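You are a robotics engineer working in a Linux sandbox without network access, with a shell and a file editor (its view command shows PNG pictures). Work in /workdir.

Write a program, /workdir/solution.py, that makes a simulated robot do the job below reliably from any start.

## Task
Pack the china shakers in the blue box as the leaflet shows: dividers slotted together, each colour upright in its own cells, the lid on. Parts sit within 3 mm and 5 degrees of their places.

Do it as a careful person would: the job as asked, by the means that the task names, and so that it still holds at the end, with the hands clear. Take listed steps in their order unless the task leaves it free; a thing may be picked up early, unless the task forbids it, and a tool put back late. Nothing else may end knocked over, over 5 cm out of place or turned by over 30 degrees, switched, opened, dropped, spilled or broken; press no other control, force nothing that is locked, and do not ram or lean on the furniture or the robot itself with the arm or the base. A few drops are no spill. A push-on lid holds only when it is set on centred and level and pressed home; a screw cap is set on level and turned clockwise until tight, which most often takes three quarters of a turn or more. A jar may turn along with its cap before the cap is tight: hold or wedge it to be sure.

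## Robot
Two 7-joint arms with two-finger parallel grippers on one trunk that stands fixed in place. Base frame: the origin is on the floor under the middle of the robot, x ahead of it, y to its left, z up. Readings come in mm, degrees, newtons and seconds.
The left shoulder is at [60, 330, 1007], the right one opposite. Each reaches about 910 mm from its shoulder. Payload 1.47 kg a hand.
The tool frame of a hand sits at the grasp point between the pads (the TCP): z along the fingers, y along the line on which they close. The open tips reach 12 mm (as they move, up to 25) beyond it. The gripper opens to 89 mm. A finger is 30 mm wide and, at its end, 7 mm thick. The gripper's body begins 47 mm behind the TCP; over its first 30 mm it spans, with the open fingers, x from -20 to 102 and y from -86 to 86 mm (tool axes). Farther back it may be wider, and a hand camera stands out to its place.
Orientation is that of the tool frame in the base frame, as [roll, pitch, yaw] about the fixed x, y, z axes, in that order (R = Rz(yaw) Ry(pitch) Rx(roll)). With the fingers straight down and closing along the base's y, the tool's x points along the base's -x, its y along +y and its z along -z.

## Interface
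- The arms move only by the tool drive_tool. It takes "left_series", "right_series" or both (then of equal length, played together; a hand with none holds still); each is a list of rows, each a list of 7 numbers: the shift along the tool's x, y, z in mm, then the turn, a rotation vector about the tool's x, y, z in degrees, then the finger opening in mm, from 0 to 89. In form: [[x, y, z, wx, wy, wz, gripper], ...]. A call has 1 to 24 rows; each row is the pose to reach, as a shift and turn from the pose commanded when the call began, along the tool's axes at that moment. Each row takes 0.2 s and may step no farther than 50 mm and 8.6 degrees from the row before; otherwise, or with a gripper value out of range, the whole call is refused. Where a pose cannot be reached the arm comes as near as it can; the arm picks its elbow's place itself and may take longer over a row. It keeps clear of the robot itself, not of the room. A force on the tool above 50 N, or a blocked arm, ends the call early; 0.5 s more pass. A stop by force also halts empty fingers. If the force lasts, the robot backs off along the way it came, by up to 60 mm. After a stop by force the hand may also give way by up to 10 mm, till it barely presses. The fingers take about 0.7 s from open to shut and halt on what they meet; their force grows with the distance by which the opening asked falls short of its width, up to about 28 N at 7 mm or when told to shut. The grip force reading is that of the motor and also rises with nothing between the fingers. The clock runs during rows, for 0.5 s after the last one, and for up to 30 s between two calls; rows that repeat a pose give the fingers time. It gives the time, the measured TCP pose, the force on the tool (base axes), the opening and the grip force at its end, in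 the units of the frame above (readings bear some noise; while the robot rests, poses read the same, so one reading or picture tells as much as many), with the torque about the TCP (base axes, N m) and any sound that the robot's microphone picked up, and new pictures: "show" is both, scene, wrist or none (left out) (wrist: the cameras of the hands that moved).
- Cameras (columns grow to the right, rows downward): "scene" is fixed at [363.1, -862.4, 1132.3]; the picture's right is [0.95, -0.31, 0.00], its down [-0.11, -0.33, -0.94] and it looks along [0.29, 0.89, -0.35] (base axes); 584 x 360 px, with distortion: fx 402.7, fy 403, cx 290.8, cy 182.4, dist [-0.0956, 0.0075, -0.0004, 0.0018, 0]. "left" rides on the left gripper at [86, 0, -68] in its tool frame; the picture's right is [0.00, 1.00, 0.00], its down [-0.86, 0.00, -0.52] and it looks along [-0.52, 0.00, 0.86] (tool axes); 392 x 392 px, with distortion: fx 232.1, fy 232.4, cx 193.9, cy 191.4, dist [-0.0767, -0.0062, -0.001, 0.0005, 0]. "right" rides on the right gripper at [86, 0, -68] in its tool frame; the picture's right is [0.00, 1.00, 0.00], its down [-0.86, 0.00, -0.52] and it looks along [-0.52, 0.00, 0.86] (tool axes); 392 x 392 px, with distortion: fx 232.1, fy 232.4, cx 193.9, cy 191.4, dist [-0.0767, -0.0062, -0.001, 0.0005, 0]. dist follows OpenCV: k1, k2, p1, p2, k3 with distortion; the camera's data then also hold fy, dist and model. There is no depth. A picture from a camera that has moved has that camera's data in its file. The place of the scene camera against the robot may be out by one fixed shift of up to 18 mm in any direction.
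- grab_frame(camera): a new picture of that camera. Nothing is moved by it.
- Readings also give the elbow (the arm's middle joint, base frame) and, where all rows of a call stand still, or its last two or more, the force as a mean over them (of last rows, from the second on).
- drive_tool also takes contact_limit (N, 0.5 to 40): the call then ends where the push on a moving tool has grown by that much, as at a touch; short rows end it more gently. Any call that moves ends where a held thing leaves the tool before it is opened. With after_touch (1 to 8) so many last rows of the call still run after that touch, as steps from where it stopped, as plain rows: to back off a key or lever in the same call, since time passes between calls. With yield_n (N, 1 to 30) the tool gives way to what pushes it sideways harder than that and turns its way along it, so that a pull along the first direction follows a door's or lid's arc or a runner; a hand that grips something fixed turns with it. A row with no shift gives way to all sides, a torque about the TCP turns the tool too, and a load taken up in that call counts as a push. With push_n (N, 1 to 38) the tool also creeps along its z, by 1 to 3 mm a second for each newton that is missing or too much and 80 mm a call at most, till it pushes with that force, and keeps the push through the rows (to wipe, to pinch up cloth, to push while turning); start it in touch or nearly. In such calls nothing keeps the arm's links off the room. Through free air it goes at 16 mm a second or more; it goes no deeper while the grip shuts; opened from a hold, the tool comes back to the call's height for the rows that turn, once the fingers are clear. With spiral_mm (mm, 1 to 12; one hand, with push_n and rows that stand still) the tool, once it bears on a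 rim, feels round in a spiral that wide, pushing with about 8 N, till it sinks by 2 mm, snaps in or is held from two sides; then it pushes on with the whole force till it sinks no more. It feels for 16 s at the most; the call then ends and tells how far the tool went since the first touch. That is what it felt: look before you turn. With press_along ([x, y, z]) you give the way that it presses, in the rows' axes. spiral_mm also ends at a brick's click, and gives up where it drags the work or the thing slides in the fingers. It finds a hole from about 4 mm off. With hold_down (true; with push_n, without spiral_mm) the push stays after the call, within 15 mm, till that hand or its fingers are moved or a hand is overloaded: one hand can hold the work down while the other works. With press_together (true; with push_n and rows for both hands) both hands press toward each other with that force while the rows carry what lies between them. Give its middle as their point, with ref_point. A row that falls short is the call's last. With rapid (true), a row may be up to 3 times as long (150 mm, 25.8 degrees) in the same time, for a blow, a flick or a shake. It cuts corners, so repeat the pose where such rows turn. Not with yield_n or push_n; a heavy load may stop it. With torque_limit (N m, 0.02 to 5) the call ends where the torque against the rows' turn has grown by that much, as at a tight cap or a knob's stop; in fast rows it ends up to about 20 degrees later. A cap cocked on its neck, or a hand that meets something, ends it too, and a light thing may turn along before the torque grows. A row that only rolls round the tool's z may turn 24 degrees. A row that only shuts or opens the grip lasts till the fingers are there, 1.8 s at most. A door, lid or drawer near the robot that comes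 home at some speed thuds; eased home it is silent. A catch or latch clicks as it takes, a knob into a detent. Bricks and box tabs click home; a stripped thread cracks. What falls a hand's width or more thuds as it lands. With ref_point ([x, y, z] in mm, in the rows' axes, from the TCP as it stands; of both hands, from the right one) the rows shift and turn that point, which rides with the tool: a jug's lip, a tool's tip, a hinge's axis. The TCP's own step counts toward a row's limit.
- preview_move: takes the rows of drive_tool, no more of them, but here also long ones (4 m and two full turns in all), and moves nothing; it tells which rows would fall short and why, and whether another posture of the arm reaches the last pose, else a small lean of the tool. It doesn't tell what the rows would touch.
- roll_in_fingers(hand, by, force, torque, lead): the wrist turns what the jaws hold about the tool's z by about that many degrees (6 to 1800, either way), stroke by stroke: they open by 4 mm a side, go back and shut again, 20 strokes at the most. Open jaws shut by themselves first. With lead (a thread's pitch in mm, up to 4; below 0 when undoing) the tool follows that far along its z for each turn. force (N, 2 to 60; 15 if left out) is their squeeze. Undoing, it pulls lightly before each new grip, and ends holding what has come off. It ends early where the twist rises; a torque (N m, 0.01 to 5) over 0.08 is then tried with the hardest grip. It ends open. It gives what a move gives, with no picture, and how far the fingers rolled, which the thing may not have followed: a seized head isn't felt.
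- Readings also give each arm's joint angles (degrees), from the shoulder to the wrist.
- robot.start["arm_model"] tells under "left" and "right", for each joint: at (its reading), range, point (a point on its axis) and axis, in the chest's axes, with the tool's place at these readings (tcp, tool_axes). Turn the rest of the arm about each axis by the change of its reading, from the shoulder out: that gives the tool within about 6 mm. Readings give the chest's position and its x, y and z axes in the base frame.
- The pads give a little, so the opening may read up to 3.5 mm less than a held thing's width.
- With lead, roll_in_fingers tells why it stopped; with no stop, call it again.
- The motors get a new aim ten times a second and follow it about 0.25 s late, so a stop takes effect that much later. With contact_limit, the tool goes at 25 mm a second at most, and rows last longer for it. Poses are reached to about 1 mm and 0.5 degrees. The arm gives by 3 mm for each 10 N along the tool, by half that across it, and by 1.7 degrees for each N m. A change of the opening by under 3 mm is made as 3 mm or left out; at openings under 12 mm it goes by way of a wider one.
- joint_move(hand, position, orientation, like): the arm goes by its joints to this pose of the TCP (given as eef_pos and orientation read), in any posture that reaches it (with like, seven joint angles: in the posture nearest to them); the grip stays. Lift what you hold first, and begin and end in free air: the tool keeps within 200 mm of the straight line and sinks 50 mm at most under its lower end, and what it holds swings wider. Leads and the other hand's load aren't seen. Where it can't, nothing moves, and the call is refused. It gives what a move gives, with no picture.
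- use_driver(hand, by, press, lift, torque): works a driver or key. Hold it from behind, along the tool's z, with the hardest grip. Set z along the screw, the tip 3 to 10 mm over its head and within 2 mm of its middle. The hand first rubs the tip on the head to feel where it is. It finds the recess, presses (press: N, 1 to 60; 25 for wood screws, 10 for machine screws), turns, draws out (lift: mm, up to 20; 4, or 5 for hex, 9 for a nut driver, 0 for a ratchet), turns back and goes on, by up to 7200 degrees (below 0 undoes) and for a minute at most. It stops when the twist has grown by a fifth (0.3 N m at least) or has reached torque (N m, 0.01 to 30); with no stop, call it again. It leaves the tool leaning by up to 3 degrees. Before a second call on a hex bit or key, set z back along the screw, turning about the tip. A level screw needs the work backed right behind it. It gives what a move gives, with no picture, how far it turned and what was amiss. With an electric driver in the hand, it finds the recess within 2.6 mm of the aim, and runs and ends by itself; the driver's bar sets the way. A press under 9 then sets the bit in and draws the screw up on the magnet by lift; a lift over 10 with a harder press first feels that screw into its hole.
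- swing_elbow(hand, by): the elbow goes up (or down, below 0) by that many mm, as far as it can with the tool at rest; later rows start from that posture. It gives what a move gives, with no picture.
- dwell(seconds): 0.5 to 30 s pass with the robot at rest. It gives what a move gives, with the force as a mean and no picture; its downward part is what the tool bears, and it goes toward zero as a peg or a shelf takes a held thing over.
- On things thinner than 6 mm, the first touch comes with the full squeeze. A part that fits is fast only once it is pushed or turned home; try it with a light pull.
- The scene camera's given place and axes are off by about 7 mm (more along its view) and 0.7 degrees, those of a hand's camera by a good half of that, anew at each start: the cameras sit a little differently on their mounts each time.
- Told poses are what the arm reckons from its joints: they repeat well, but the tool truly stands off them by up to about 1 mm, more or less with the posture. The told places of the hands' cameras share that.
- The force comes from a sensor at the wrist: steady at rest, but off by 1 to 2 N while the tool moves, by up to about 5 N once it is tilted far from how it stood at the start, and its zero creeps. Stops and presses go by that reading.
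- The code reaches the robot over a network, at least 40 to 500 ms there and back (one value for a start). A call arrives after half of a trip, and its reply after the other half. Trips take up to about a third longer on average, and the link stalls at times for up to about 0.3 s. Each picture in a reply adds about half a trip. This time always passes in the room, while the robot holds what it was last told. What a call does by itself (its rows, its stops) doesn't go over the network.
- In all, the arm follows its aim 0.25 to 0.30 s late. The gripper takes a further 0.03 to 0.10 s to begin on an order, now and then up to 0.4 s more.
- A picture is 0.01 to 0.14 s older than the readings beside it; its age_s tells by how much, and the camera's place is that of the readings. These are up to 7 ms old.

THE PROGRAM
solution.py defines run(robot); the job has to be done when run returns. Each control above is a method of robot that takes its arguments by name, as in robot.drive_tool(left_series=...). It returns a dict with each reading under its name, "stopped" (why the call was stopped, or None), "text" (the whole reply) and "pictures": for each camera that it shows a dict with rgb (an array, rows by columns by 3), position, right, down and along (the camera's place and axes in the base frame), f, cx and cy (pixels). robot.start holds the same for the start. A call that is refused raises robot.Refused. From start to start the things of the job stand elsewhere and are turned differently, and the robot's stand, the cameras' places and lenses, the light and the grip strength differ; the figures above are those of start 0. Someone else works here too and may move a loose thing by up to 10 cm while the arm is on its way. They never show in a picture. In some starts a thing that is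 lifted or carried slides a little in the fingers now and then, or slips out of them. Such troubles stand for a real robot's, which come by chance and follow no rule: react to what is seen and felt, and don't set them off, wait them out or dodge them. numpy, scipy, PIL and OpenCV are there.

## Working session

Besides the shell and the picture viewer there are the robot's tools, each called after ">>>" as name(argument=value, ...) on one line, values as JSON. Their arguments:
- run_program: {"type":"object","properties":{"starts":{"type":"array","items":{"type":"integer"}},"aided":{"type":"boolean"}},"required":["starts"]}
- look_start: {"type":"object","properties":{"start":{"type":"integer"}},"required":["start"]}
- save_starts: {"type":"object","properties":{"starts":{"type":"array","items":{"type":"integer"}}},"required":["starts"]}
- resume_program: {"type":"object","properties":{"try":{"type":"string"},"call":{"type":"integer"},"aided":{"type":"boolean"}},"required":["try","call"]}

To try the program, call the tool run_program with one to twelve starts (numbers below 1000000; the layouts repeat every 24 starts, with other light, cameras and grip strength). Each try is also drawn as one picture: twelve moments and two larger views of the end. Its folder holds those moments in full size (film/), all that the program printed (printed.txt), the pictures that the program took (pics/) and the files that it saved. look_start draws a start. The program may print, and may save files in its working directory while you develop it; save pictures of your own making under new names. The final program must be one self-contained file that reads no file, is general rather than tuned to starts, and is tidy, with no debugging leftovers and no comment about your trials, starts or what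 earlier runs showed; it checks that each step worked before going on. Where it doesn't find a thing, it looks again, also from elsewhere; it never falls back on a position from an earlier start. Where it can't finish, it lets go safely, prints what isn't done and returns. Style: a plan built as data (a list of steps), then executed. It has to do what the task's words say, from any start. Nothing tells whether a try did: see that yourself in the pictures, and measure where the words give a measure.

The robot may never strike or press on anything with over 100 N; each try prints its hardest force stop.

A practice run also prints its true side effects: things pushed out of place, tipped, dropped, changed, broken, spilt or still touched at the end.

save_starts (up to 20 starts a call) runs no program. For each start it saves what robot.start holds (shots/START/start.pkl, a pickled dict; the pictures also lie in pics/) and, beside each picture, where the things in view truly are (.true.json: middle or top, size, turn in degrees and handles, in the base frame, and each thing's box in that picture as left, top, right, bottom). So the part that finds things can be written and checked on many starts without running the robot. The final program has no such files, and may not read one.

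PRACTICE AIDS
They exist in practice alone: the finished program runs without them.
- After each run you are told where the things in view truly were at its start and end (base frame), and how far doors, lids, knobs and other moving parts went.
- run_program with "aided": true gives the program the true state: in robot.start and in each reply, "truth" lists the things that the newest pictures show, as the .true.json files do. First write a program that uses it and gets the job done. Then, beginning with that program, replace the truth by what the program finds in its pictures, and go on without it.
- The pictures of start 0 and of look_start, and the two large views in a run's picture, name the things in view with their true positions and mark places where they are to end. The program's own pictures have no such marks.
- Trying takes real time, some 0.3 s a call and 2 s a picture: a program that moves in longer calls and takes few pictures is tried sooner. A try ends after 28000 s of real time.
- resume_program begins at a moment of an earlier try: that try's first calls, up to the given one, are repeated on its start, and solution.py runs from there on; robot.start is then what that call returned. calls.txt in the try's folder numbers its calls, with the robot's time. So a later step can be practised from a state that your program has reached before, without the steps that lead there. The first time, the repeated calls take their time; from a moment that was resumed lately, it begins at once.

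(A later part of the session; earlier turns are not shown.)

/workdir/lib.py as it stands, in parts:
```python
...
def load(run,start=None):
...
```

```bash
cd /workdir; cat dev/p9x_job.py; cat lib.py; cat rep.sh ed.py t_plan.py
```

```text
# --------------------------------------------------------------------------
# Handling the parts
# --------------------------------------------------------------------------

def ease(hand, goal, step, force):
    """Go gently to a pose; tells whether something was touched on the way."""
    stopped = hand.drive(hand.route([goal], step), contact_limit=force)
    if stopped or apart(hand.pose, goal)[0] > 1.3: LOG('ease', stopped and stopped[11:].replace('the force on the tool', 'F')[:40], (hand.pose[:3, 3] - goal[:3, 3]), round(apart(hand.pose, goal)[1], 1), 'F', hand.force, 'gap', hand.gap)
    return bool(stopped)


def holds(hand):
    return hand.gap > 1.5


def expect(bench, part, views, least=0.35):
    """Check that the part is where it is thought to be, as far as the pictures show that place."""
    share, count = support(part, views, bench.standing)
    LOG('see', part.name, part.middle, round(part.tilt), round(share, 2), count, TRUTH(part), view=views[-1] if views else None)
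    if share < least and count > 25:
        raise Trouble(f'the {part.name} is not where it should be')


def inspect(bench, hand, part):
    """Measure a part closely from several sides, and the box too if the part is in it."""
    views = bench.look_at(hand, part.middle, (-90, 0, 90), 180 + part.shape.radius)
    if views and part.name != 'lid' and bench.in_box(part):
        bench.measure_box(views)
    locate(part, LOOSE, views, bench.standing, (6, 4, 2))
    bench.refine(part, views)
    expect(bench, part, views, 0.45)


def glance(bench, hand, shaker):
    """Measure an upright shaker by one picture."""
    views = [hand.look()]
    if bench.in_box(shaker):
        bench.measure_box(views)
    locate(shaker, AT_REST, views, bench.standing)
    expect(bench, shaker, views)
    return views


def check_grip(hand, knocked=False):
    """Take a picture, and find from it how the load has slid or swung between the fingers."""
    view, part = hand.look(), hand.load
    if not holds(hand):
        raise Trouble(f'the {part.name} has slipped from the fingers')
    play, first = HANDLING[part.name].play, hand.pose @ hand.first_grip
    across, pinch_point = hand.pose[:3, 1], apply(hand.pose, PINCH * UP)
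    along = unit(np.cross(across, UP))
    axes = np.array([along, across, np.cross(along, across)]).T
    options = []
    for slide, swing in itertools.product(range(0, 16, 3), np.arange(-3, 4) * (5 if part.name in SHAKERS else 2.5)):
        guess = part.at(about(pinch_point, turn(*swing * across)) @ drawn_up(first, -slide))
        freedom = doubt((play, 0.4, 1.5), (play / 2, play, play / 2), axes, pinch_point - guess.middle)
        fit({guess: freedom}, [view], (), (6, 3, 2))
        distance, angle = norm(guess.middle - part.middle), abs(turn_of(guess.pose @ inv(part.pose)) @ across)
        options.append((support(guess, [view])[0] - 0.006 * distance - (0.005 if knocked else 0.02) * angle, guess.pose))
    merit, pose = max(options, key=lambda option: option[0])
    if merit > 0.35:
        part.pose, hand.grip = pose, inv(hand.pose) @ pose
    change = hand.grip @ inv(hand.first_grip)
    LOG('grip', part.name, apply(change, PINCH * UP) - PINCH * UP, turn_of(change), round(merit, 2), TRUTH(part), view=view)
    return view


def clasp(bench, move):
    """Come down on a part, watching it, and shut the fingers; gives the part's pose between them."""
    hand, part, grasp = move.hand, move.part, move.grasp
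    views = []

    def tool(height):
        return hand.eased(raised(part.pose @ turn(z=move.turn) @ grasp.pose, height), HANDLING[part.name].pivot)

    def watch():
        if part.name in SHAKERS and part.tilt < 7 and not views:
            return views.extend(glance(bench, hand, part))
        views.append(hand.look())
        if part is bench.box:
            bench.measure_box(views[-1:])
        else:
            fit({part: MEASURED}, views, bench.standing, (3, 2))
        expect(bench, part, views[-1:])

    LOG('clasp', hand.side, part.name, part.middle, round(part.tilt), 'lean', lean_of(tool(0)), 'spin', round(hand.spin(tool(0))), 'cost', round(move.cost, 1), hand.reply['t'])
    bench.use(hand)
    hand.order = grasp.opening
    bench.travel(hand, tool(60))
    for height, step in ((30, 6), (0, 4)):
        watch()
        if ease(hand, tool(height), step, 5):
            bench.mishaps.append(tool(0))
            raise Trouble(f'something is in the way over the {part.name}')
    watch()
    if apart(hand.pose, tool(0))[0] > 1.5:
        ease(hand, tool(0), 2, 5)
    error = inv(hand.pose) @ part.pose @ turn(z=move.turn) @ grasp.pose
    hand.open_to(0)
    LOG('shut', hand.gap, round(grasp.width, 1), error[:3, 3], turn_of(error), 'F', hand.force)
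    if not holds(hand) or abs(hand.gap - grasp.width) > 5:
        hand.open_to(grasp.opening)
        bench.mishaps.append(tool(0))
        raise Trouble(f'the fingers did not shut on the {part.name} as they should')
    return shift(error[0, 3], 0, error[2, 3]) @ turn(y=turn_of(error)[1]) @ inv(grasp.pose)


def take(bench, move):
    """Lift a part; tells whether it came along.  If it slips at once, it is left where it was."""
    hand, part = move.hand, move.part
    hand.grip = hand.first_grip = clasp(bench, move)
    start, width = hand.pose, hand.gap
    hand.load, hand.origin, part.packed = part, start @ hand.grip, None
    stopped = hand.drive(hand.route([hand.eased(drawn_up(start, 14))], 3.5))
    if not stopped and holds(hand):
        check_grip(hand)
        if hand.gap > width - 2.5 and apart(hand.grip, hand.first_grip)[0] < 8:
            hand.move(bench.aloft(hand, hand.pose), step=16)
            return True
    LOG('SLIP', stopped, hand.gap)
    if holds(hand):
        ease(hand, start, 1.5, 3)
    let_go(hand, move.grasp.opening)
    part.pose = hand.origin
    return False


def let_go(hand, gap=None):
    """Open the fingers and draw them up clear of the part."""
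    if hand.load:
        hand.load.pose = hand.pose @ hand.grip
    hand.open_to(gap or release_gap(hand.gap))
    hand.load = None
    hand.move(hand.eased(raised(hand.pose, 20)), hand.eased(raised(hand.pose, 50)), step=10)


def set_down(bench, hand, goal):
    """Set the load down by touch, in about this pose; tells whether it found a footing there."""
    def tool(height):
        return hand.eased(drawn_up(goal @ inv(hand.grip), height))

    bench.travel(hand, tool(40))
    check_grip(hand)
    touched = ease(hand, tool(18), 5, 4) or ease(hand, tool(-14), 1.5, 3)
    if not holds(hand):
        raise Trouble(f'the {hand.load.name} has slipped from the fingers')
    if not touched or (hand.pose @ hand.grip)[2, 3] > goal[2, 3] + 9:
        return False
    let_go(hand)
    return True


def relay(bench, part, keep_out=()):
    """Move a shaker to where it is easier to take, upright if that can be done in one go; tells whether there is a way."""
    if part.tilt > 7:
        inspect(bench, bench.nearest_hand(part.middle), part)
    move = relay_move(bench, part, keep_out)
    LOG('relay', part.name, move.hand and (move.goal[:3, 3], round(angle_between(move.goal[:3, 2], UP))))
    if move.hand and take(bench, move):
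        if not set_down(bench, move.hand, move.goal):
            bench.mishaps.append(move.goal @ move.grasp.pose)
            raise Trouble(f'the {part.name} shaker found no footing')
        if part.tilt < 25:
            part.pose = shift(*part.pose[:2, 3], TABLE + BOARD * (bench.board_depth(part.middle) > 0))
            glance(bench, move.hand, part)
    return bool(move.hand)


def slide_box(bench, way):
    """Lead the box over the table by its collar."""
    move = sliding_move(bench, way)
    if not move.hand:
        raise Trouble('the box cannot be taken by its collar')
    hand = move.hand
    clasp(bench, move)
    tool = inv(bench.box.pose) @ hand.pose
    start = hand.pose
    stopped = hand.drive(hand.way(start, way[0] @ tool, 3) + [pose @ tool for pose in way[1:] + way[-1:]], contact_limit=15)
    LOG('slid', stopped, hand.force, xyyaw(way[0]), xyyaw(way[-1]))
    bench.place_box(shift(z=start[2, 3] - hand.pose[2, 3]) @ hand.pose @ inv(tool))
    let_go(hand)
    bench.find_box(hand)


def prepare(bench, steps):
    """Stand up the shakers that might fall or are in the way, and slide the box to where the arms work well."""
    stuck, slides = [], 0
    for _ in range(4 * len(SHAKERS)):
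        way, in_way = box_way(bench, steps, stuck)
        LOG('box_way', xyyaw(bench.box.pose), way and xyyaw(way[-1]), [thing.name for thing in in_way])
        shakers = [part for part in bench.loose(*SHAKERS) if (part in in_way or bench.unsteady(part)) and part not in stuck]
        if shakers:
            part = min(shakers, key=lambda part: (part.tilt > 7, part.tilt > 50, bench.table.top.depth(part.middle)))
            if not relay(bench, part, [bench.box.at(pose) for pose in way[::6] + way[-1:]]):
                stuck.append(part)
        elif way and slides < 3:
            slide_box(bench, way)
            stuck, slides = [], slides + 1
        else:
            return


def line_up(bench, hand, seat):
    """Bring the load over its seat, till a picture shows it there; tells whether nothing came in between."""
    height = HANDLING[hand.load.name].hover
    for _ in range(4):
        goal = raised(bench.box.pose @ seat, height) @ inv(hand.grip)
        touched = ease(hand, hand.eased(goal), 5, 4)
        if not bench.measure_box([check_grip(hand, touched)]) or touched:
            return False
        miss = inv(raised(bench.box.pose @ seat, height)) @ hand.load.pose
        LOG('miss', miss[:3, 3], turn_of(miss), PLACE(hand.load))
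        if norm(miss[:2, 3]) < 0.7 and norm(turn_of(miss)) < 1:
            break
    return True


def lower(bench, hand, seat):
    """Let the load down into its seat, and press it home; tells whether it got there."""
    handling = HANDLING[hand.load.name]
    start = hand.pose
    height = (inv(bench.box.pose @ seat) @ start @ hand.grip)[2, 3]

    def down_to(level, step, force):
        ease(hand, raised(start, level - height), step, force)
        return height + hand.pose[2, 3] - start[2, 3]

    if down_to(handling.depth - 10, 1.2, 4) > handling.depth - 6:
        return False
    left = down_to(6, 3, 6)
    if left < 8:
        left = down_to(-10, 1.2, 3)
    LOG('touched', round(left, 2))
    if handling.press and left < 14:
        left = down_to(-4 - handling.press, 1.5, handling.press)
        LOG('pressed', round(left, 2), hand.force, hand.reply[hand.side + '_wrist_torque'])
    return left < 6


def misfit(bench, part, place):
    """How far a part is from a place in the box: 1 is as far as it may be."""
    seat = part.at(bench.box.pose @ place)
    turned = min(apart(seat.pose @ turn(z=angle), part.pose)[1] for angle in HALVES)
    error = (part.middle - seat.middle) / (HANDLING[part.name].tolerance, HANDLING[part.name].tolerance, 3)
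    return max(norm(error), (part.tilt if part.name in SHAKERS else turned) / 3)


def insert(bench, hand, place):
    """Bring the load to its place in the box and leave it there."""
    part, knocked = hand.load, False
    for offset in ((0, 0), (0, 0), (1.5, 0), (-1.5, 0), (0, 1.5), (0, -1.5), (3, 0), (-3, 0)):
        _, seat = best_seat(bench, hand, part, Grasp(inv(hand.grip), hand.gap, 0, 0), place)
        if seat is None:
            raise Trouble(f'the {part.name} cannot be brought to its place as it is held')
        seat = seat @ shift(*offset)
        hover = bench.aloft(hand, bench.box.pose @ seat @ inv(hand.grip))
        LOG('insert', part.name, offset, 'lean', lean_of(hover), 'spin', round(hand.spin(hover)), 'slack', round(hand.slack(hover)))
        bench.travel(hand, hover)
        if not bench.measure_box([check_grip(hand, knocked)]):
            bench.find_box(hand)
        elif line_up(bench, hand, seat) and lower(bench, hand, seat):
            let_go(hand)
            part.pose = bench.box.pose @ seat
            (glance if part.name in SHAKERS else inspect)(bench, hand, part)
            miss = inv(bench.box.pose @ seat) @ part.pose
            LOG('PLACED', part.name, miss[:3, 3], turn_of(miss), round(misfit(bench, part, place), 1), PLACE(part), hand.reply['t'])
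            return
        else:
            knocked = True
    raise Trouble(f'the {part.name} does not go into its place')


def fetch(bench, steps):
    """Get the part for the first of the steps into a hand, and give that hand."""
    name, place = steps[0]
    for _ in range(6):
        parts = [part for part in bench.loose(name) if bench.in_box(part)] or bench.loose(name)
        if not parts:
            raise Trouble(f'no {name} is to be seen')
        move = packing_move(bench, parts, place)
        if name in SHAKERS and (not move.hand or move.part.tilt > 7):
            if any(relay(bench, part) for part in sorted(parts, key=lambda part: part.tilt)):
                continue
            move = packing_move(bench, parts, place)
            if not move.hand:
                raise Trouble(f'no {name} shaker can be got at')
        if not move.hand:
            prepare(bench, steps)
            continue
        if name not in SHAKERS:
            inspect(bench, move.hand, move.part)
            move = packing_move(bench, [move.part], place)
        if move.hand and take(bench, move):
            return move.hand
    raise Trouble(f'no {name} can be brought to its place')


def put_back(bench, hand):
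    """Free a hand: a shaker is stood at a free spot, anything else goes back to where it was taken."""
    part = hand.load
    goals = [hand.origin @ shift(y=aside) for aside in (0, 0.8, -0.8, 1.8, -1.8)]
    if part.name in SHAKERS:
        poses, costs = spot_poses(bench, part, *free_spots(bench, part, [], 35), (0, -9, 9, 95, -95))
        _, goal = best_set_down(bench, hand, part, Grasp(inv(hand.grip), hand.gap, 0, 0), poses, costs)
        goals = goals[:1] if goal is None else [goal, goals[0]]
    if not any(set_down(bench, hand, goal) for goal in goals):
        let_go(hand)


def recover(bench):
    """Get clear of whatever went wrong, with empty hands."""
    hand = bench.active
    if hand:
        hand.open_to(hand.order)
        if hand.load and not holds(hand):
            bench.things.remove(hand.load)
            hand.load = None
        hand.drive(hand.route([bench.aloft(hand, hand.pose)], 12))
        if hand.load:
            put_back(bench, hand)


def check_shakers(bench):
    """Look into the box from all sides; tells whether each shaker still stands in its place."""
    hand = bench.nearest_hand(bench.box.middle)
    views = bench.look_at(hand, bench.box.middle, (-90, 0, 90), 250)
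    if not (views and bench.measure_box(views)):
        raise Trouble('the box is no longer where it was')
    for part in bench.all(*SHAKERS):
        step, part.packed = part.packed, None
        locate(part, AT_REST, views, bench.standing)
        expect(bench, part, views)
        LOG('check', part.name, round(misfit(bench, part, step.place), 2), PLACE(part))
< truncated lines 336-359 >
...       if not any(thing.packed is step for thing in bench.things):
            for part in bench.loose(step.part):
                if part in bench.standing and misfit(bench, part, step.place) < 1:
                    part.packed = step
    return [step for step in PLAN if not any(thing.packed is step for thing in bench.things)]


def do_next_step(bench, steps):
    if len(steps) == len(PLAN):
        prepare(bench, steps)
    if steps[0].part == 'lid' and not any(map(bench.in_box, bench.all('lid'))) and not check_shakers(bench):
        return
    insert(bench, fetch(bench, steps), steps[0].place)


def run(robot):
    bench = Bench(robot)
    for hand in sorted(bench.hands, key=lambda hand: abs(hand.pose[1, 3])):
        hand.order = 0.0
        hand.repose(hand.rest)
        hand.open_to(0)
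    steps, begun, troubles, sure = PLAN, [], 0, False
    for _ in range(MAX_ROUNDS):
        try:
            if not sure:
                recover(bench)
                bench.take_stock(begun)
                sure = True
            steps = steps_left(bench)
            if not steps:
                break
            begun = steps[:1]
            do_next_step(bench, steps)
        except (Trouble, robot.Refused) as trouble:
            LOG('TROUBLE', trouble)
            print(trouble)
            troubles, sure = troubles + 1, False
            if troubles > MAX_TROUBLES:
                break
    try:
        recover(bench)
        bench.use(None)
    except (Trouble, robot.Refused) as trouble:
        print(trouble)
    print('Not done: ' + ', '.join(step.part for step in steps) if steps else 'The box is packed and closed.')
import pickle,glob,types,sys,time,cv2,numpy as np
from v import sheet
np.set_printoptions(precision=2,suppress=True,linewidth=200)
src=''.join(open(f).read() for f in sorted(glob.glob('/workdir/dev/p[0-9]*.py')))
open('/tmp/sol_all.py','w').write(src)
def LOG(*a,**k): pass
def TRUTH(p): return ""
PLACE=TRUTH
exec(compile(src,'/tmp/sol_all.py','exec'),globals())
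class Fake:
    def __init__(s,start): s.start=start
def load(run,start=None):
    L=pickle.load(open(f'/workdir/runs/{run}/log.pkl','rb'))
    st=L[0][2] if L[0][0]=='start' else pickle.load(open(f'/workdir/shots/{run.split("start")[1]}/start.pkl','rb'))
    sp=bare_spots(st['pictures']['scene']); H={s:Hand(Fake(st),s,Balance(sp)) for s in ('left','right')}
    V={}
    for k,s in enumerate(H): V[-1-k]=View(H[s],st['pictures'][s]); V[-1-k].name='start'
    for i,(n,h,r,l) in enumerate(L):
        if h is None: continue
        H[h].read(l); V[i]=View(H[h],r['pictures'][h]); V[i].name=n; V[i].truth=r.get('truth')
    return H,V,L
def bgr(v): return np.ascontiguousarray(v.rgb[...,::-1]).astype(np.uint8)
def truths(L):
    T={}
    for n,h,r,l in L:
        if n=='lift': break
        for t in r.get('truth') or []:
            c=np.array(t['centre']); k=T.setdefault(t['name'],[])
            if all(norm(c-np.array(u['centre']))>12 for u in k): k.append(t)
    return T
class Plot:
    def __init__(s,xr,yr,step=(.2,.2),n=700):
        s.xr,s.yr,s.n=xr,yr,n; s.im=np.full((n,n,3),255,np.uint8)
        for x in np.arange(np.ceil(xr[0]/step[0])*step[0],xr[1],step[0]):
            u=int(s.uv(x,0)[0]); s.im[:,u]=215; cv2.putText(s.im,f'{x:.3g}' if abs(x)>1e-6 else '0',(u+1,n-4),0,.35,(0,0,0))
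        for y in np.arange(np.ceil(yr[0]/step[1])*step[1],yr[1],step[1]):
            u=int(s.uv(0,y)[1]); s.im[min(u,n-1)]=215; cv2.putText(s.im,f'{y:.3g}' if abs(y)>1e-6 else '0',(1,u-2),0,.35,(0,0,0))
    def uv(s,x,y): return (x-s.xr[0])/(s.xr[1]-s.xr[0])*s.n,(s.yr[1]-y)/(s.yr[1]-s.yr[0])*s.n
    def dots(s,x,y,c,r=1):
        for u,v in zip(*s.uv(np.array(x),np.array(y))): cv2.circle(s.im,(int(u),int(v)),r,c,-1)
COL={'red':(0,0,255),'yellow':(0,200,220),'blue':(255,0,0),'green':(0,170,0),'white':(255,0,255),'black':(0,0,0),'cream':(220,220,0),'card':(20,70,140),'navy':(120,40,0),'wood':(100,170,255),'tab':(80,0,140),'table':(150,150,150)}
def tonemap(v):
    o=np.zeros((392,392,3))+60.
    for k in ('table','wood','card','tab','white','cream','black','navy','red','yellow','blue','green'):
        v.tone(k,np.zeros((1,2))); t=v.tones[k][...,None]/255; o=o*(1-t)+t*np.array(COL[k])
    return o.astype(np.uint8)
def draw(v,things,sc=3,others=(),im=None):
    a=cv2.resize(bgr(v),None,fx=sc,fy=sc,interpolation=cv2.INTER_CUBIC) if im is None else im
    for t in things:
        f=trace(t,v,others,2)
        if f:
            uv=v.project(apply(t.pose,f.points)); w=misses(f,1.8)[1]
            for p,x in zip(uv,w): cv2.circle(a,tuple(((p+.5)*sc*16-8).astype(int)),10 if sc<2.5 else 18,(0,255,0) if x>.3 else (0,0,255) if x<.1 else (0,255,255),-1,cv2.LINE_AA,4)
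    return a
def crop(v,things,pt,r,size=400,others=(),dots=True):
    c=v.project(np.array(pt,float)); rp=r*232/max(apply(inv(v.pose),pt)[2],30); sc=size/(2*rp)
    M=np.array([[sc,0,size/2-sc*c[0]],[0,sc,size/2-sc*c[1]]]); a=cv2.warpAffine(bgr(v),M,(size,size),flags=cv2.INTER_CUBIC)
    for t in things if dots else ():
        f=trace(t,v,others,2)
        if f:
            uv=v.project(apply(t.pose,f.points)); w=misses(f,1.8)[1]
            for p,x in zip(uv@M[:,:2].T+M[:,2],w): cv2.circle(a,tuple((p*16).astype(int)),18,(0,255,0) if x>.3 else (0,0,255) if x<.1 else (0,255,255),-1,cv2.LINE_AA,4)
    return a
def xyyaw(T): return np.r_[T[:3,3],bearing(T[:3,0])]
from scipy.spatial import cKDTree
def measure(make,params,jobs,free=None,rounds=(3,2,2,2),sig=3.0):
    """jobs: list of (freedom dict, views, hands, others, things using make)"""
    free=free or list(params)
    for reach in rounds:
        sh=make(**params); dsh=[make(**{**params,k:params[k]+0.01}) for k in free]
        N=np.eye(len(free))/sig**2; b=np.zeros(len(free)); res=[]
        for freedom,views,hands,others,using in jobs:
            for t in using: t.shape=sh
            fit(freedom,views,others,(reach,),hands)
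            movers=list(freedom)+list(hands); n=6*len(movers); P=len(free)
            A=np.zeros((n+P,n+P)); A[:n,:n]=np.diag(np.concatenate([freedom.get(m,MOUNT_DOUBT) for m in movers])**-2.); g=np.zeros(n+P)
            for t in using:
                for v in views:
                    f=trace(t,v,others,reach)
                    if not f: continue
                    w_,wt=misses(f,reach*.5); wt=wt*min(1,np.sqrt(40/len(wt))); lo,lc=levers(f); J=np.zeros((len(wt),n+P))
                    i=movers.index(t); J[:,6*i:6*i+6]=lo
                    if v.hand in movers: i=movers.index(v.hand); J[:,6*i:6*i+6]=lc
                    eye=apply(inv(t.pose),v.eye)
                    for k,s2 in enumerate(dsh):
                        pts=s2.edges[:,0] if isinstance(s2,Blocks) else s2.outline(eye).points
                        d,ix=cKDTree(pts).query(f.points); J[:,n+k]=np.where(d<.1,((pts[ix]-f.points)*lo[:,:3]).sum(1)/0.01,0)
                    A+=J.T@(J*wt[:,None]); g+=J.T@(w_*wt); res.append(w_[wt>.05])
            K=A[n:,:n]@inv(A[:n,:n]); N+=A[n:,n:]-K@A[:n,n:]; b+=g[n:]-K@g[:n]
        d=np.linalg.solve(N,b)
        for k,x in zip(free,d): params[k]=float(params[k]+x)
    print({k:round(v,2) for k,v in params.items()},'sd',np.sqrt(np.diag(inv(N))),'rms',np.concatenate(res).std())
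    return params
def fixes(H): return ' '.join(f'{h.side[0]}{np.r_[h.fix[:3,3],turn_of(h.fix)]}' for h in H.values())
def rv(v,T,o,ex,ey,xr,yr,sc,grid=10,gam=1):
    xs=np.arange(xr[0],xr[1],1/sc);ys=np.arange(yr[1],yr[0],-1/sc);X,Y=np.meshgrid(xs,ys)
    uv=v.project(apply(T,np.array(o)+X[...,None]*np.array(ex)+Y[...,None]*np.array(ey))).astype(np.float32)
    im=cv2.remap((255*(bgr(v)/255)**gam).astype(np.uint8),uv,None,cv2.INTER_CUBIC); o=im.copy()
    for x in range(int(np.ceil(xr[0]/grid))*grid,int(xr[1]),grid): u=int(round((x-xr[0])*sc)); o[:,u]=(0,255,255); cv2.putText(im,str(x),(u,10),0,.33,(0,255,255))
    for y in range(int(np.floor(yr[1]/grid))*grid,int(yr[0]),-grid): u=int(round((yr[1]-y)*sc)); o[u]=(0,255,255); cv2.putText(im,str(y),(0,u),0,.33,(0,255,255))
    return cv2.addWeighted(im,.8,o,.2,0)
FR=(20,20,1,.1,.1,10)
def calib(run):
    H,V,L=load(run); T=truths(L); t=T['blue shaker box'][0]; ref=shift(*t['centre'][:2],740)@turn(z=t['yaw'])
    for h in H.values():
        box=Thing('box',BOX,ref); vs=[v for v in V.values() if v.hand is h and v.name!='lift' and (norm(v.eye-box.middle)<420 or v.name=='start')]
        fit({box:FR},vs,reaches=(12,8,5,3,2),hands=[h])
        if len(vs)>3:
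            for v in V.values():
                if v.hand is h: v.told=shift(*ref[:3,3]-box.pose[:3,3])@v.told
    return H,V,L,T,Thing('box',BOX,ref)
def cal(run):
    import os
    f=f'/tmp/cal_{run}.pkl'
    if not os.path.exists(f):
        H,V,L,T,box=calib(run); pickle.dump(({s:h.fix for s,h in H.items()},{i:v.told for i,v in V.items()},box.pose),open(f,'wb'))
    H,V,L=load(run); fx,told,bp=pickle.load(open(f,'rb'))
    for s in H: H[s].fix=fx[s]
    for i in V: V[i].told=told[i]
    return H,V,L,truths(L),Thing('box',bp)
RUNS=[f'010_start{n}' for n in range(24,36)]
def survey(V): return [v for v in V.values() if v.name in('survey','box','start')]

def bench_of(run):
    H,V,L,T,box=cal(run); b=Bench(Fake(L[0][2])); b.hands=list(H.values()); b.views=survey(V); b.table=Table(b.hands,b.hands[0].balance.spots)
    for v in b.views: b.table.add(v)
    return b,T
def tr(T,name):
    return [t for k in T if k.startswith(name) and 'box' not in k for t in T[k]]
def stocked(run):
    b,T=bench_of(run); b.things=[Thing(n,p) for n,p in pickle.load(open(f'/tmp/things_{run}.pkl','rb'))]
    return b,T
def planview(b,extra=(),size=520):
    P=Plot((-560,760),(300,1000),(100,100),size); P.uv=lambda y,x:((760-y)/1320*size*1.6,(1000-x)/1320*size*1.6)
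    P.im=np.full((int(size*1.6*700/1320),int(size*1.6),3),255,np.uint8)
    g=GRID[b.table.top.depth(GRID)>0]; P.dots(g[:,1],g[:,0],(215,215,215),3)
    for t in sorted(b.things,key=lambda t:t.name!='board'):
        s=t.skin(6); P.dots(s[:,1],s[:,0],COL.get(t.name,{'board':(150,200,255),'box':(200,100,0),'lid':(100,50,0)}.get(t.name,(60,90,140))),1)
    for t in extra: s=t.skin(12); P.dots(s[:,1],s[:,0],(255,0,255),0)
    return P.im
import json
def pics_of(run): return [f for f in sorted(glob.glob(f'/workdir/runs/{run}/pics/*.json'),key=lambda f:int(f.split('/')[-1].split('_')[0])) if 'true' not in f and '/000_' not in f]
def picture(f):
    d=json.load(open(f)); d['rgb']=cv2.imread(f.replace('.json','.png'))[...,::-1].copy(); return d
class FH(Hand):
    def __init__(s,side,pic,fix,offset,gap,shade):
        s.side,s.lens,s.fix,s.offset,s.gap,s.balance=side,Lens(pic),fix,offset,gap,Balance(GRID[0,:0]); s.balance.votes=[np.array(shade)]
_S={}
def snap(run,k):
    if run not in _S: _S[run]=pickle.load(open(f'/workdir/runs/{run}/snaps.pkl','rb')),pics_of(run)
    s=_S[run][0][k]; p=picture(_S[run][1][s['pic']-1])
    v=View(FH(s['side'],p,s['fix'],s['offset'],s['gap'],s['shade']),p); v.label=s['label']; v.truth=s['truth']
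    things=[]
    for n,pose,packed,held in s['things']:
        t=Thing(n,pose); t.packed=packed; t.held=held; things.append(t)
    return v,things
def show(run,ks,sc=1.3,cols=3,out='v/a.png',names=None):
    ims=[]
    for k in ks:
        v,th=snap(run,k); a=draw(v,[t for t in th if t.name not in('board','leaflet') and (names is None or t.name in names)],sc,th); cv2.putText(a,f'{k} {v.label}'[:30],(3,14),0,.5,(0,255,255)); ims.append(a)
    sheet(ims,out,cols,1)
def replay(run,n,fixes=None):
    """A bench with the first n pictures of a run (fingers shut), without moving."""
    k=int(run.split('start')[1])%24
    st=pickle.load(open(f'/workdir/shots/{k}/start.pkl','rb'))
    st=dict(st); st['pictures']={s:picture(f'/workdir/runs/{run}/pics/000_{s}.json') for s in ('left','right','scene')}
    b=Bench(Fake(st))
    for f in pics_of(run)[:n]:
        h=b.hands['right' in f.split('/')[-1]]; h.gap=0.0
        b.views.append(View(h,picture(f))); b.table.add(b.views[-1])
    for h,x in zip(b.hands,fixes or ()):
        h.offset=np.array(x[:3],float); h.fix=shift(*x[3:6])@turn(*x[6:])
    return b

def bench_at(run,k,n=20):
    b=replay(run,n); s=pickle.load(open(f'/workdir/runs/{run}/snaps.pkl','rb'))[k]
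    for name,pose,packed,held in s['things']:
        t=Thing(name,pose); t.packed=packed; b.things.append(t)
    for t in b.all('board'): b.table.bears(t)
    b.workers=b.hands if int(run.split('start')[1])%24!=2 else b.hands[:1]
    return b

def hue_gap(a, b): return norm((a - b)[..., 1:] * (1, 0.6), axis=-1)
#!/bin/sh
# usage: rep.sh RUNNUMBER  -> short report per start
for d in runs/$1_start*; do echo "== $d"; grep -h "TROUBLE\|SLIP\|SOUND\|^relay\|^slid\|Traceback\|^stock.*{'" $d/dbg.txt | sed 's/array//g; s/the commanded pose is now the measured one//' | cut -c1-150 | uniq -c | sed 's/^ *1 //'; python3 - $d <<'P'
import re,sys,numpy as np
L=[l for l in open(sys.argv[1]+'/dbg.txt') if l.startswith('PLACED')]
m=[float(re.search(r'\] (\d+\.\d) ',l).group(1)) for l in L]
t=[np.hypot(*map(float,re.search(r'TRUE\[(.*?)\]',l).group(1).split()[:2])) for l in L if 'TRUE' in l]
n=sum(l.startswith('insert') for l in open(sys.argv[1]+'/dbg.txt'))
print(f'placed {len(L)} inserts {n} worst misfit {max(m or [0])} worst true {max(t or [0]):.1f}')
P
done
def sub(f,*pairs):
    f='/workdir/dev/'+f; s=open(f).read()
    for a,b in pairs:
        assert s.count(a)==1,(f,a,s.count(a))
        s=s.replace(a,b)
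    open(f,'w').write(s)
def cut(f,a,b,new):
    f='/workdir/dev/'+f; s=open(f).read(); assert s.count(a)==1,(a,s.count(a))
    i=s.index(a); j=s.index(b,i+1) if b else len(s)
    open(f,'w').write(s[:i]+new+s[j:])
from lib import *
def simulate(b,verbose=True):
    g=globals()
    stuck,slides=[],0; steps=PLAN
    for _ in range(24):
        t0=time.time(); way,in_way=box_way(b,steps,stuck); tw=time.time()-t0
        sh=[p for p in b.loose(*SHAKERS) if (p in in_way or b.unsteady(p)) and p not in stuck]
        if sh:
            p=min(sh,key=lambda p:(p.tilt>7,p.tilt>50,b.table.top.depth(p.middle)))
            t0=time.time(); m=relay_move(b,p,[b.box.at(q) for q in way[::6]+way[-1:]])
            print('relay',p.name,p.middle.round(),round(p.tilt),m.hand and (m.hand.side,round(m.cost),m.goal[:3,3].round(),round(angle_between(m.goal[:3,2],UP))),round(tw,1),round(time.time()-t0,1))
            if not m.hand: stuck.append(p); continue
            p.pose=m.goal
            if p.tilt<25: p.pose=shift(*p.pose[:2,3],TABLE+BOARD*(b.board_depth(p.middle)>0))
        elif way and slides<3:
            m=sliding_move(b,way); print('slide',xyyaw(b.box.pose).round(),xyyaw(way[-1]).round(),m.hand and m.hand.side); b.place_box(way[-1]); stuck,slides=[],slides+1
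        else: break
    for s in PLAN:
        m=packing_move(b,b.loose(s.part),s.place); print(s.part[:5],m.hand and m.hand.side[0],round(m.cost,0),end='; ')
        if m.hand: m.part.pose=b.box.pose@m.goal; m.part.packed=s
    print()
if __name__=='__main__': simulate(bench_at(sys.argv[1],int(sys.argv[2])))
```

```bash
cd /workdir; sed -n 330,365p dev/p9x_job.py; echo; head -c 5000 runs/018_start68/dbg.txt | cut -c1-220
```

```text
        raise Trouble('the box is no longer where it was')
    for part in bench.all(*SHAKERS):
        step, part.packed = part.packed, None
        locate(part, AT_REST, views, bench.standing)
        expect(bench, part, views)
        LOG('check', part.name, round(misfit(bench, part, step.place), 2), PLACE(part))
        if misfit(bench, part, step.place) < 1.2:
            part.packed = step
    return not bench.loose(*SHAKERS)


# --------------------------------------------------------------------------
# The job
# --------------------------------------------------------------------------

Step = namedtuple('Step', 'part place')

ROWS = (('red', 'red', 'yellow', 'yellow'), ('blue', 'blue', 'green', 'green'), ('white', 'white', 'black', 'black'))
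PLAN = [*(Step('long divider', shift(0, y * PITCH, FLOOR)) for y in (0.5, -0.5)),
        *(Step('short divider', shift(x * PITCH, 0, FLOOR) @ turn(z=90)) for x in (-1, 0, 1)),
        *(Step(colour, shift((column - 1.5) * PITCH, (1 - row) * PITCH, FLOOR))
          for row, colours in enumerate(ROWS) for column, colour in enumerate(colours)),
        Step('lid', shift(z=LEDGE))]
MAX_TROUBLES, MAX_ROUNDS = 4, 45


def steps_left(bench):
    """Tick off the steps whose part is in its place, and give the others."""
    for step in PLAN:
        if not any(thing.packed is step for thing in bench.things):
            for part in bench.loose(step.part):
                if part in bench.standing and misfit(bench, part, step.place) < 1:
                    part.packed = step
    return [step for step in PLAN if not any(thing.packed is step for thing in bench.things)]



calib [10. 10. 9.3 9. 9. 9.] [0.1 0.7 0.1 -3.1 -0.2 9.5 -0.4 0.2 -0.2] [-0.1 -0.7 3. -3.8 -2.9 3.1 -0. 0. 0.1]
stock 22 21 {} 87.8
box_way [673.7 96.4 740. -72.2] [625.7 64.4 740. -72.2] ['green']
relay blue (array([600., -120., 748.]), 0)
clasp right blue [556.4 -252.8 778.7] 0 lean [0. -0.] spin 6 cost 4.5 100.0
#0 see blue [555.7 -253.5 778.8] 0 0.88 127 true[1.3 -0.5 0.2] t0
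#1 see blue [555.8 -253.4 779.] 0 0.79 127 true[1.2 -0.6 0.] t0
#2 see blue [555.8 -253.5 779.] 0 0.66 129 true[1.2 -0.5 -0.] t0
shut 23.9 23.6 [0.6 0.2 0.5] [-0.1 0. -0.1] F [0.4 0.3 0.2]
#3 grip blue [-0. 0.1 -1.] [-0. 0. 0.] 0.72 true[0.6 -0.8 -0.5] t0
#4 grip blue [0. 0.1 -1.] [-0. 0. 0.] 0.83 true[0.7 -0.6 0.] t0
ease row 15 (right hand): F changed by as muc [0.4 -0.2 13.7] 0.2 F [0. 0.3 0.2] gap 23.9
#5 see blue [600.6 -120.7 779.] 0 0.85 127 true[0.4 -0.3 0.] t0
box_way [673.7 96.4 740. -72.2] [625.7 64.4 740. -72.2] ['green']
#6 see red [508.7 -42.7 759.3] 90 0.84 448 true[0.3 -0.3 -0.3] t90
relay red (array([660. , 555.2, 742.9]), 9)
clasp left red [508.7 -42.7 759.3] 90 lean [28.1 -28.6] spin -6 cost 23.9 87.8
#7 see red [508.7 -42.8 758.9] 90 0.89 136 true[0.3 -0.2 0.1] t90
#8 see red [508.6 -42.7 758.6] 90 0.9 136 true[0.4 -0.3 0.4] t90
#9 see red [508.6 -42.8 758.6] 90 0.81 136 true[0.4 -0.2 0.4] t90
shut 37.6 37.2 [-0. -0.1 0.2] [0.2 -0.1 0.2] F [0.2 -0.2 0.2]
#10 grip red [-0.1 0.3 0.2] [-0. -0. 0.] 0.77 true[0.9 -0.8 0.4] t90
elbow -129 -80 [23. 42. -41. 93. -20. 47. -86.] [6. 36. -19. 92. -38. 53. -75.] [-6.7 49.9 16.] [1.3 0.1]
#11 grip red [0.1 0.1 0.1] [-0. 0. 0.] 0.64 true[1.4 -1.1 -0.1] t9
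ease row 15 (left hand): F changed by as much [0.3 0.3 14.3] 0.4 F [0.3 0.1 0.6] gap 37.6
#12 see red [660.4 556.7 771.6] 0 0.75 167 true[0.6 -0.7 -0.6] t0
box_way [673.7 96.4 740. -72.2] [625.7 64.4 740. -72.2] ['green']
#13 see blue [788.8 -404.9 755.4] 98 0.96 376 true[1.2 -1.1 -0.4] t97
relay blue (array([609.1, -420. , 759.3]), 95)
clasp right blue [788.8 -404.9 755.4] 98 lean [14.9 -0.9] spin -81 cost 3.6 229.5
#14 see blue [789. -404.7 755.3] 98 0.92 143 true[1. -1.3 -0.3] t97
#15 see blue [789. -404.7 754.8] 98 0.91 139 true[1. -1.3 0.2] t97
#16 see blue [788.9 -404.8 754.9] 98 0.73 144 true[1.1 -1.2 0.1] t97
shut 35.7 27.9 [0.5 -0.2 1.1] [0. 0.1 -0.1] F [0.3 0. 0.2]
TROUBLE the fingers did not shut on the blue as they should
elbow -112 -55 [45. -34. -38. 137. -29. 53. -78.] [24. -28. -21. 138. -14. 49. -89.] [-9. 56.8 15.] [0.5 0.1]
stock 22 13 {} 310.2
box_way [673.9 96.8 739.9 -72.2] [625.9 64.8 739.9 -72.2] ['green']
elbow 122 64 [38. -34. -38. 127. -21. 82. 20.] [18. -28. -23. 127. -11. 79. 11.] [-0.9 -59.4 17.2] [0.3 0.1]
#17 see blue [788.7 -405.2 755.2] 98 0.97 376 true[0.3 -0.8 -0.2] t97
relay blue (array([609.1, -420. , 759.3]), 95)
clasp right blue [788.7 -405.2 755.2] 98 lean [14.1 9.4] spin 11 cost 7.1 351.1
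#18 see blue [788.6 -404.6 755.4] 98 0.87 124 true[0.4 -1.4 -0.4] t97
#19 see blue [789.1 -404.8 755.1] 98 0.89 124 true[-0.1 -1.2 -0.1] t97
#20 see blue [789.6 -404.8 755.2] 98 0.9 107 true[-0.6 -1.2 -0.2] t97
shut 61.9 62.0 [0.7 0.7 0.3] [0. -0. -0.] F [-1.2 -0.7 4.4]
#21 grip blue [-0.5 -0.1 1.8] [-0. -0. -0.] 0.86 true[-0.8 -1.1 -1.1] t97
#22 grip blue [-0. -0.4 0.6] [0. 0. -0.] 0.82 true[1.2 -1.9 -1.7] t94
ease row 14 (right hand): F changed by as muc [1. 0.3 15.1] 0.1 F [0.5 0. 0.2] gap 61.9
box_way [673.9 96.8 739.9 -72.2] [625.9 64.8 739.9 -72.2] ['green']
#23 see blue [640.9 -422.1 755.4] 98 0.94 384 true[0.1 -0.9 -0.4] t97
relay blue (array([609.1, -420. , 759.3]), 95)
clasp right blue [640.9 -422.1 755.4] 98 lean [-2.5 -0.] spin 9 cost 0.3 396.5
#24 see blue [640. -422.3 755.4] 97 0.91 149 true[1. -0.7 -0.4] t97
#25 see blue [639.9 -422.4 755.3] 97 0.84 149 true[1.1 -0.6 -0.3] t97
#26 see blue [640. -422.5 755.2] 97 0.63 147 true[1. -0.5 -0.2] t97
shut 35.3 27.9 [-0.3 -0.2 0.] [-0.1 0.3 0.1] F [-0.1 0.1 0.5]
TROUBLE the fingers did not shut on the blue as they should
elbow 115 60 [-61. -33. 37. 127. 20. 81. -20.] [-40. -27. 22. 128. 10. 78. -10.] [-23.1 -52.3 14.9] [0.3 0.1]
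elbow 71 36 [20. -28. -25. 127. -12. 79. 12.] [5. -26. -14. 127. -6. 78. 6.] [4. -34.8 6.1] [0.7 0.1]
stock 22 13 {} 478.8
box_way [673.9 96.8 740.2 -72.1] [625.9 64.8 740.2 -72.1] ['green']
#27 see blue [640.9 -422.3 755.6] 97 0.93 384 true[1.1 -0.7 -0.6] t97
relay blue (array([609.1, -420. , 759.3]), 95)
clasp right blue [640.9 -422.3 755.6] 97 lean [17.8 0.2] spin 10 cost 3.9 518.5
#28 see blue [641.5 -422.6 755.6] 97 0.95 128 true[0.5 -0.4 -0.6] t97
#29 see blue [641.4 -422.5 755.5] 97 0.92 129 true[0.6 -0.5 -0.5] t97
#30 see blue [641.3 -422.5 755.6] 97 0.68 127 true[0.7 -0.5 -0.6] t97
shut 35.7 27.9 [0.5 -0.4 0.] [-0. 0. 0.1] F [0.3 0.1 0.5]
TROUBLE the fingers did not shut on the blue as they should
stock 22 13 {} 589.7
box_way [674. 96.8 740.4 -72.2] [626. 64.8 740.4 -72.2] ['green']
#31 see blue [641.5 -423.9 755.2] 97 0.94 384 true[0.5 -0.1 -0.2] t97
relay blue (array([609.1, -420. , 759.3]), 95)
clasp right b
```

```bash
cd /workdir; grep -n -B8 "did not shut" runs/018_start60/dbg.txt runs/018_start62/dbg.txt | cut -c1-230 | sed 's/runs.018_start//' | head -60
```

```text
60/dbg.txt-46-elbow -82 -60 [24. -29. -29. 127. -14. 80. 13.] [16. -27. -22. 127. -10. 79. 9.] [1.9 22. 5.1] [0.6 0.1]
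60/dbg.txt-47-#21 see blue [640.8 8.7 755.3] 97 0.93 405 true[1.2 -0.7 -0.3] t97
60/dbg.txt-48-relay blue (array([675.2, 560. , 750.9]), 9)
60/dbg.txt-49-clasp left blue [640.8 8.7 755.3] 97 lean [4. -36.7] spin 125 cost 28.5 298.9
60/dbg.txt-50-#22 see blue [641.5 9.4 754.9] 97 0.8 54 true[0.5 -1.4 0.1] t97
60/dbg.txt-51-#23 see blue [641.4 9.9 755.2] 97 0.96 23 true[0.6 -1.9 -0.2] t97
60/dbg.txt-52-#24 see blue [641.3 10.3 755.3] 97 0.0 0 true[0.7 -2.3 -0.3] t97
60/dbg.txt-53-shut 33.2 27.9 [-0.1 -0.1 -0.3] [0.1 -0. -0.2] F [-0.2 0.3 0.4]
60/dbg.txt:54:TROUBLE the fingers did not shut on the blue as they should
--
62/dbg.txt-488-PLACED blue [-0.1 -0.4 0.4] [-0. 0.1 -0.] 0.2 TRUE[-0. -0. 0.] t0 2321.9
62/dbg.txt-489-#265 see blue [731.1 -40.7 756.7] 98 0.98 377 true[-1.1 1.7 -1.7] t97
62/dbg.txt-490-relay blue (array([676.6, -43.4, 742.9]), 9)
62/dbg.txt-491-clasp left blue [731.1 -40.7 756.7] 98 lean [-1.4 -48.1] spin -63 cost 25.8 2175.9
62/dbg.txt-492-#266 see blue [731. -41.7 756.6] 98 0.91 124 true[-1. 2.7 -1.6] t97
62/dbg.txt-493-#267 see blue [731.2 -41.6 756.6] 98 0.9 122 true[-1.2 2.6 -1.6] t97
62/dbg.txt-494-#268 see blue [731.2 -41.5 756.5] 98 0.65 110 true[-1.2 2.5 -1.5] t97
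62/dbg.txt-495-shut 34.5 27.9 [-0.4 0. -0.8] [-0.2 -0.2 -0.] F [-0.3 0.3 2.2]
62/dbg.txt:496:TROUBLE the fingers did not shut on the blue as they should
--
62/dbg.txt-499-#269 see blue [731. -40.4 757.1] 98 0.98 377 true[-1. 1.4 -2.1] t97
62/dbg.txt-500-relay blue (array([677.6, -55.8, 742.9]), 9)
62/dbg.txt-501-clasp left blue [731. -40.4 757.1] 98 lean [-1. -43.3] spin 117 cost 25.9 2432.8
62/dbg.txt-502-elbow 85 66 [7. 65. 27. 51. 21. 57. 94.] [13. 63. 12. 50. 36. 60. 89.] [-7. -18. 6.1] [0.4 0.1]
62/dbg.txt-503-#270 see blue [730.7 -40.8 757.2] 98 0.77 145 true[-0.7 1.8 -2.2] t97
62/dbg.txt-504-#271 see blue [730.4 -41.2 756.7] 98 0.75 143 true[-0.4 2.2 -1.7] t97
62/dbg.txt-505-#272 see blue [730.1 -41.7 756.2] 97 0.57 102 true[-0.1 2.7 -1.2] t97
62/dbg.txt-506-shut 34.7 27.9 [-0.4 -0.3 1.1] [-0. 0.4 -0.2] F [-0.1 0.2 1.3]
62/dbg.txt:507:TROUBLE the fingers did not shut on the blue as they should
--
62/dbg.txt-511-#273 see blue [731.7 -40.9 756.5] 99 0.98 377 true[-0.7 0.9 -1.5] t97
62/dbg.txt-512-relay blue (array([676.6, -43.4, 742.9]), 9)
62/dbg.txt-513-clasp left blue [731.7 -40.9 756.5] 99 lean [-1.4 -48.6] spin -63 cost 32.3 2621.5
62/dbg.txt-514-elbow 98 88 [3. 66. 31. 53. 24. 55. -90.] [6. 64. 24. 53. 31. 56. -93.] [-3.2 -9.2 3.9] [0.5 0.1]
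62/dbg.txt-515-#274 see blue [731.4 -42.1 756.6] 99 0.9 124 true[-0.4 2.1 -1.6] t97
62/dbg.txt-516-#275 see blue [731.7 -42. 756.7] 99 0.85 122 true[-0.7 2. -1.7] t97
62/dbg.txt-517-#276 see blue [731.8 -42. 756.7] 98 0.64 112 true[-0.8 2. -1.7] t97
62/dbg.txt-518-shut 34.0 27.9 [0. -0. 0.] [-0.1 -0.3 -0.] F [0.1 -0.1 1.3]
62/dbg.txt:519:TROUBLE the fingers did not shut on the blue as they should
```

```bash
cd /workdir; grep -n -B14 "no footing" runs/018_start60/dbg.txt | cut -c1-200; grep -n "^shut" runs/018_start6[028]/dbg.txt | awk '{print $2,$3}' | sort | uniq -c | sort -k3 -n | awk '{printf "%s:%s/%s  ",$1,$2,$3}'; echo; grep -n "long div" runs/018_start60/dbg.txt | cut -c1-170 | head -40
```

```text
72-#31 grip blue [2.4 -0. 2.3] [-0. 0. 0.] 0.76 true[2.9 -5.9 1.6] t6
73-ease row 17 (left hand): F changed by as much [-0.3 0.1 11.4] 0.2 F [-0.3 0.1 -0.3] gap 29.7
74-#32 see blue [680.4 538.2 778.8] 0 0.91 129 true[1.6 -2.2 0.2] t0
75-box_way [630.5 154.9 740.3 -77.2] [678.5 90.9 740.3 -89.2] ['white']
76-#33 see white [768. 21.8 757.5] 94 0.98 402 true[1. -0.8 -0.5] t94
77-relay white (array([589.1, -340. , 759.4]), 95)
78-clasp right white [768. 21.8 757.5] 94 lean [15.2 10.6] spin 63 cost 5.5 464.5
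79-#34 see white [767.8 21.6 757.8] 94 0.95 111 true[1.2 -0.6 -0.8] t94
80-#35 see white [767.7 21.9 758.3] 94 0.93 137 true[1.3 -0.9 -1.3] t94
81-#36 see white [767.7 22.1 758.3] 94 0.8 145 true[1.3 -1.1 -1.3] t94
82-shut 30.1 30.1 [0.3 0.2 -0.1] [0.3 -0.1 0.1] F [-0.2 0. 1.8]
83-#37 grip white [-0.5 0.6 2.4] [-0. -0. 0.] 0.62 true[2.6 -3.7 -10.] t94
84-#38 grip white [-0.5 0.5 3.] [-0. -0. 0.] 0.62 true[-2.2 -1.3 -9.3] t95
85-ease row 9 (right hand): F changed by as much [0.8 -0.2 23.4] 0.4 F [-0.4 -0.3 0.6] gap 28.7
86:TROUBLE the white shaker found no footing
1:3.2/3  2:3.1/3  5:2.8/3  1:23.4/23.6  3:23.9/23.6  2:23.7/23.8  1:28.3/27.4  3:28.8/27.4  1:32.5/27.9  1:33.2/27.9  1:34.0/27.9  1:34.5/27.9  1:34.7/27.9  1:35.3/27.9  2:35.7/27.9  1:29.7/30.1  1:30.1/30.1  1:37.4/34.8  1:38.5/36.0  4:38.1/36.0  16:38.0/36.0  2:38.1/36.6  8:38.0/36.6  1:37.6/37.2  1:62.3/62.0  104:61.9/62.0  
55:stock 22 14 {'long divider': 1} 385.0
56:stock 9 16 {'long divider': 1} 419.1
58:stock 3 19 {'long divider': 1} 468.3
91:stock 22 13 {'long divider': 1} 690.0
92:stock 9 15 {'long divider': 1} 720.0
93:stock 3 18 {'long divider': 1} 762.1
188:stock 22 13 {'long divider': 1} 1192.3
189:stock 9 16 {'long divider': 1} 1225.6
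192:stock 3 19 {'long divider': 1} 1276.2
217:#103 see long divider [797.1 -169.1 768.] 0 0.87 434 true[0.9 -0.9 -0.] t0 y0.1
218:clasp right long divider [797.1 -169.1 768.] 0 lean [5.7 9.2] spin 78 cost 22.1 1387.7
219:#104 see long divider [797.1 -168.6 768.] 0 0.78 139 true[0.9 -1.4 -0.] t0 y0.1
220:#105 see long divider [797.1 -168.6 768.3] 0 0.74 132 true[0.9 -1.4 -0.3] t0 y0.1
221:#106 see long divider [797.2 -168.7 768.2] 1 0.74 86 true[0.8 -1.3 -0.2] t0 y0.2
223:#107 grip long divider [0.4 0.1 0.3] [0. -0.1 -0.] 0.71 true[0.6 -0.5 -0.2] t5 y0.2
224:insert long divider (0, 0) lean [-0.2 9.8] spin 55 slack 15
226:#108 grip long divider [0.4 0.2 0.3] [0. -0.1 0.1] 0.91 true[1.1 -1.1 -0.9] t1 y0.1
228:#110 grip long divider [0.4 0.1 0.3] [0. -0.1 0.1] 0.96 true[0.6 -1.2 -0.5] t1 y0.1
236:#113 see long divider [639.4 89.8 764.4] 1 0.9 475 true[0.6 0.2 -0.4] t0 y0.2
237:PLACED long divider [-1.8 -0.8 0.5] [-0.5 0. -0.] 0.6 TRUE[0.4 0.5 0.] t0 1432.3
238:TROUBLE no long divider is to be seen
239:stock 22 13 {'long divider': 1} 1485.0
240:stock 9 16 {'long divider': 1} 1530.5
241:stock 3 20 {'long divider': 1} 1579.2
242:TROUBLE no long divider is to be seen
```

```bash
cd /workdir; python3 - <<'P'
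import json,glob
for k in range(24):
    seen={}
    for f in glob.glob(f'shots/{k}/pics/*.true.json'):
        d=json.load(open(f))
        for t in (d if isinstance(d,list) else d.get('things',d)):
            seen[(t['name'],tuple(round(c) for c in t['centre']))]=t
    print(k,[(n.split()[0],c,t.get('tilt')) for (n,c),t in seen.items() if 'shaker' in n and 'box' not in n and (t.get('tilt') or 0)>3], [c for (n,c),t in seen.items() if n=='blue shaker box'], len(seen))
P
```

```text
0 [('red', (499, -78, 759), 90)] [(685, 63, 763)] 16
1 [('blue', (776, -33, 755), 97)] [(639, 73, 763)] 16
2 [('blue', (596, 365, 775), 17)] [(465, 467, 763)] 16
3 [('blue', (717, -73, 775), 16)] [(647, 79, 763)] 16
4 [] [(637, 84, 763)] 16
5 [] [(656, 80, 763)] 16
6 [('blue', (534, -260, 775), 18)] [(711, 89, 763)] 16
7 [] [(658, 72, 763)] 16
8 [] [(635, 94, 763)] 16
9 [('blue', (733, -52, 755), 97), ('blue', (791, -92, 775), 15)] [(635, 79, 763)] 16
10 [('red', (532, -84, 775), 16), ('white', (530, -194, 775), 15)] [(704, 62, 763)] 16
11 [('red', (508, 2, 759), 90), ('green', (656, 21, 756), 102), ('white', (795, -353, 757), 94)] [(644, 158, 763)] 16
12 [('blue', (530, -209, 775), 15), ('blue', (642, 8, 755), 97), ('green', (557, 38, 756), 102), ('white', (769, 21, 757), 94)] [(632, 154, 763)] 16
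13 [] [(605, 97, 763)] 16
14 [('blue', (730, -39, 755), 97), ('green', (639, -17, 756), 100)] [(597, 113, 763)] 16
15 [('red', (549, 23, 775), 18), ('blue', (685, 23, 775), 16)] [(678, 191, 763)] 16
16 [] [] 0
17 [('green', (645, -61, 769), 53)] [(610, 67, 763)] 16
18 [] [(709, 77, 763)] 16
19 [('blue', (533, -282, 775), 17), ('blue', (760, -66, 775), 16)] [(667, 93, 763)] 16
20 [('red', (509, -43, 759), 90), ('blue', (790, -405, 755), 97), ('green', (691, -38, 765), 65)] [(674, 96, 763)] 16
21 [] [(671, 68, 763)] 16
22 [('red', (534, -344, 775), 19), ('blue', (703, -66, 775), 16)] [(646, 136, 763)] 16
23 [('blue', (790, -77, 775), 18)] [(636, 102, 763)] 16
```

```bash
cd /workdir; cat t_stock.py; head -3 runs/018_start60/dbg.txt | cut -c1-200; python3 - <<'P'
import pickle
s=pickle.load(open('runs/018_start60/snaps.pkl','rb'))
print([(k,x['pic']) for k,x in enumerate(s) if k and x['pic']-s[k-1]['pic']>6])
for n,p,_,_ in s[0]['things']:
    if 'div' in n or n in('board','lid','leaflet'): print(n,p[:3,3].round(1))
P
```

```text
from lib import *
run=sys.argv[1]; b=replay(run,int(sys.argv[2]))
b.find_large_things(); print([(t.name,xyyaw(t.pose)) for t in b.things])
fit({b.box: doubt((20, 20, 0.01), (0.1, 0.1, 10))}, b.views, (), (12, 8, 5, 3, 2), b.hands)
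b.things=[]; b.find_large_things(); b.find_parts([])
print({n:b.missing(n) for n in COUNTS if b.missing(n)})
for t in b.things: print(t.name,t.middle.round(),round(t.tilt),round(support(t,b.views_of(t),b.things)[0],2),end='; ')
elbow -78 -32 [13. 52. 50. 62. -42. 70. -82.] [28. 43. 20. 64. -16. 63. -92.] [-33.8 31.3 22.9] [0.8 0.1]
elbow -94 -79 [29. -31. -32. 127. -16. 80. 15.] [23. -29. -28. 127. -13. 79. 13.] [0.1 14.8 4.] [0.5 0.1]
calib [9.9 9.1 10. 9.6 9. 9.6] [0.2 0.1 -2.3 -3.3 5.3 -0. -0.2 -0.3 -0.1] [-0.1 -0.1 -1.5 -1.2 4.1 1.8 -0.1 0.4 0.1]
[(25, 75), (41, 115), (90, 197)]
leaflet [886.9 176.  749.3]
board [ 678.7 -168.7  740.7]
board [671.7 450.4 740.1]
lid [739.5 402.6 748. ]
long divider [ 763.7 -168.8  747.8]
long divider [ 797.1 -169.2  746.7]
short divider [612.4 445.1 747. ]
short divider [582.3 442.9 746.7]
short divider [552.4 440.  746.8]
```

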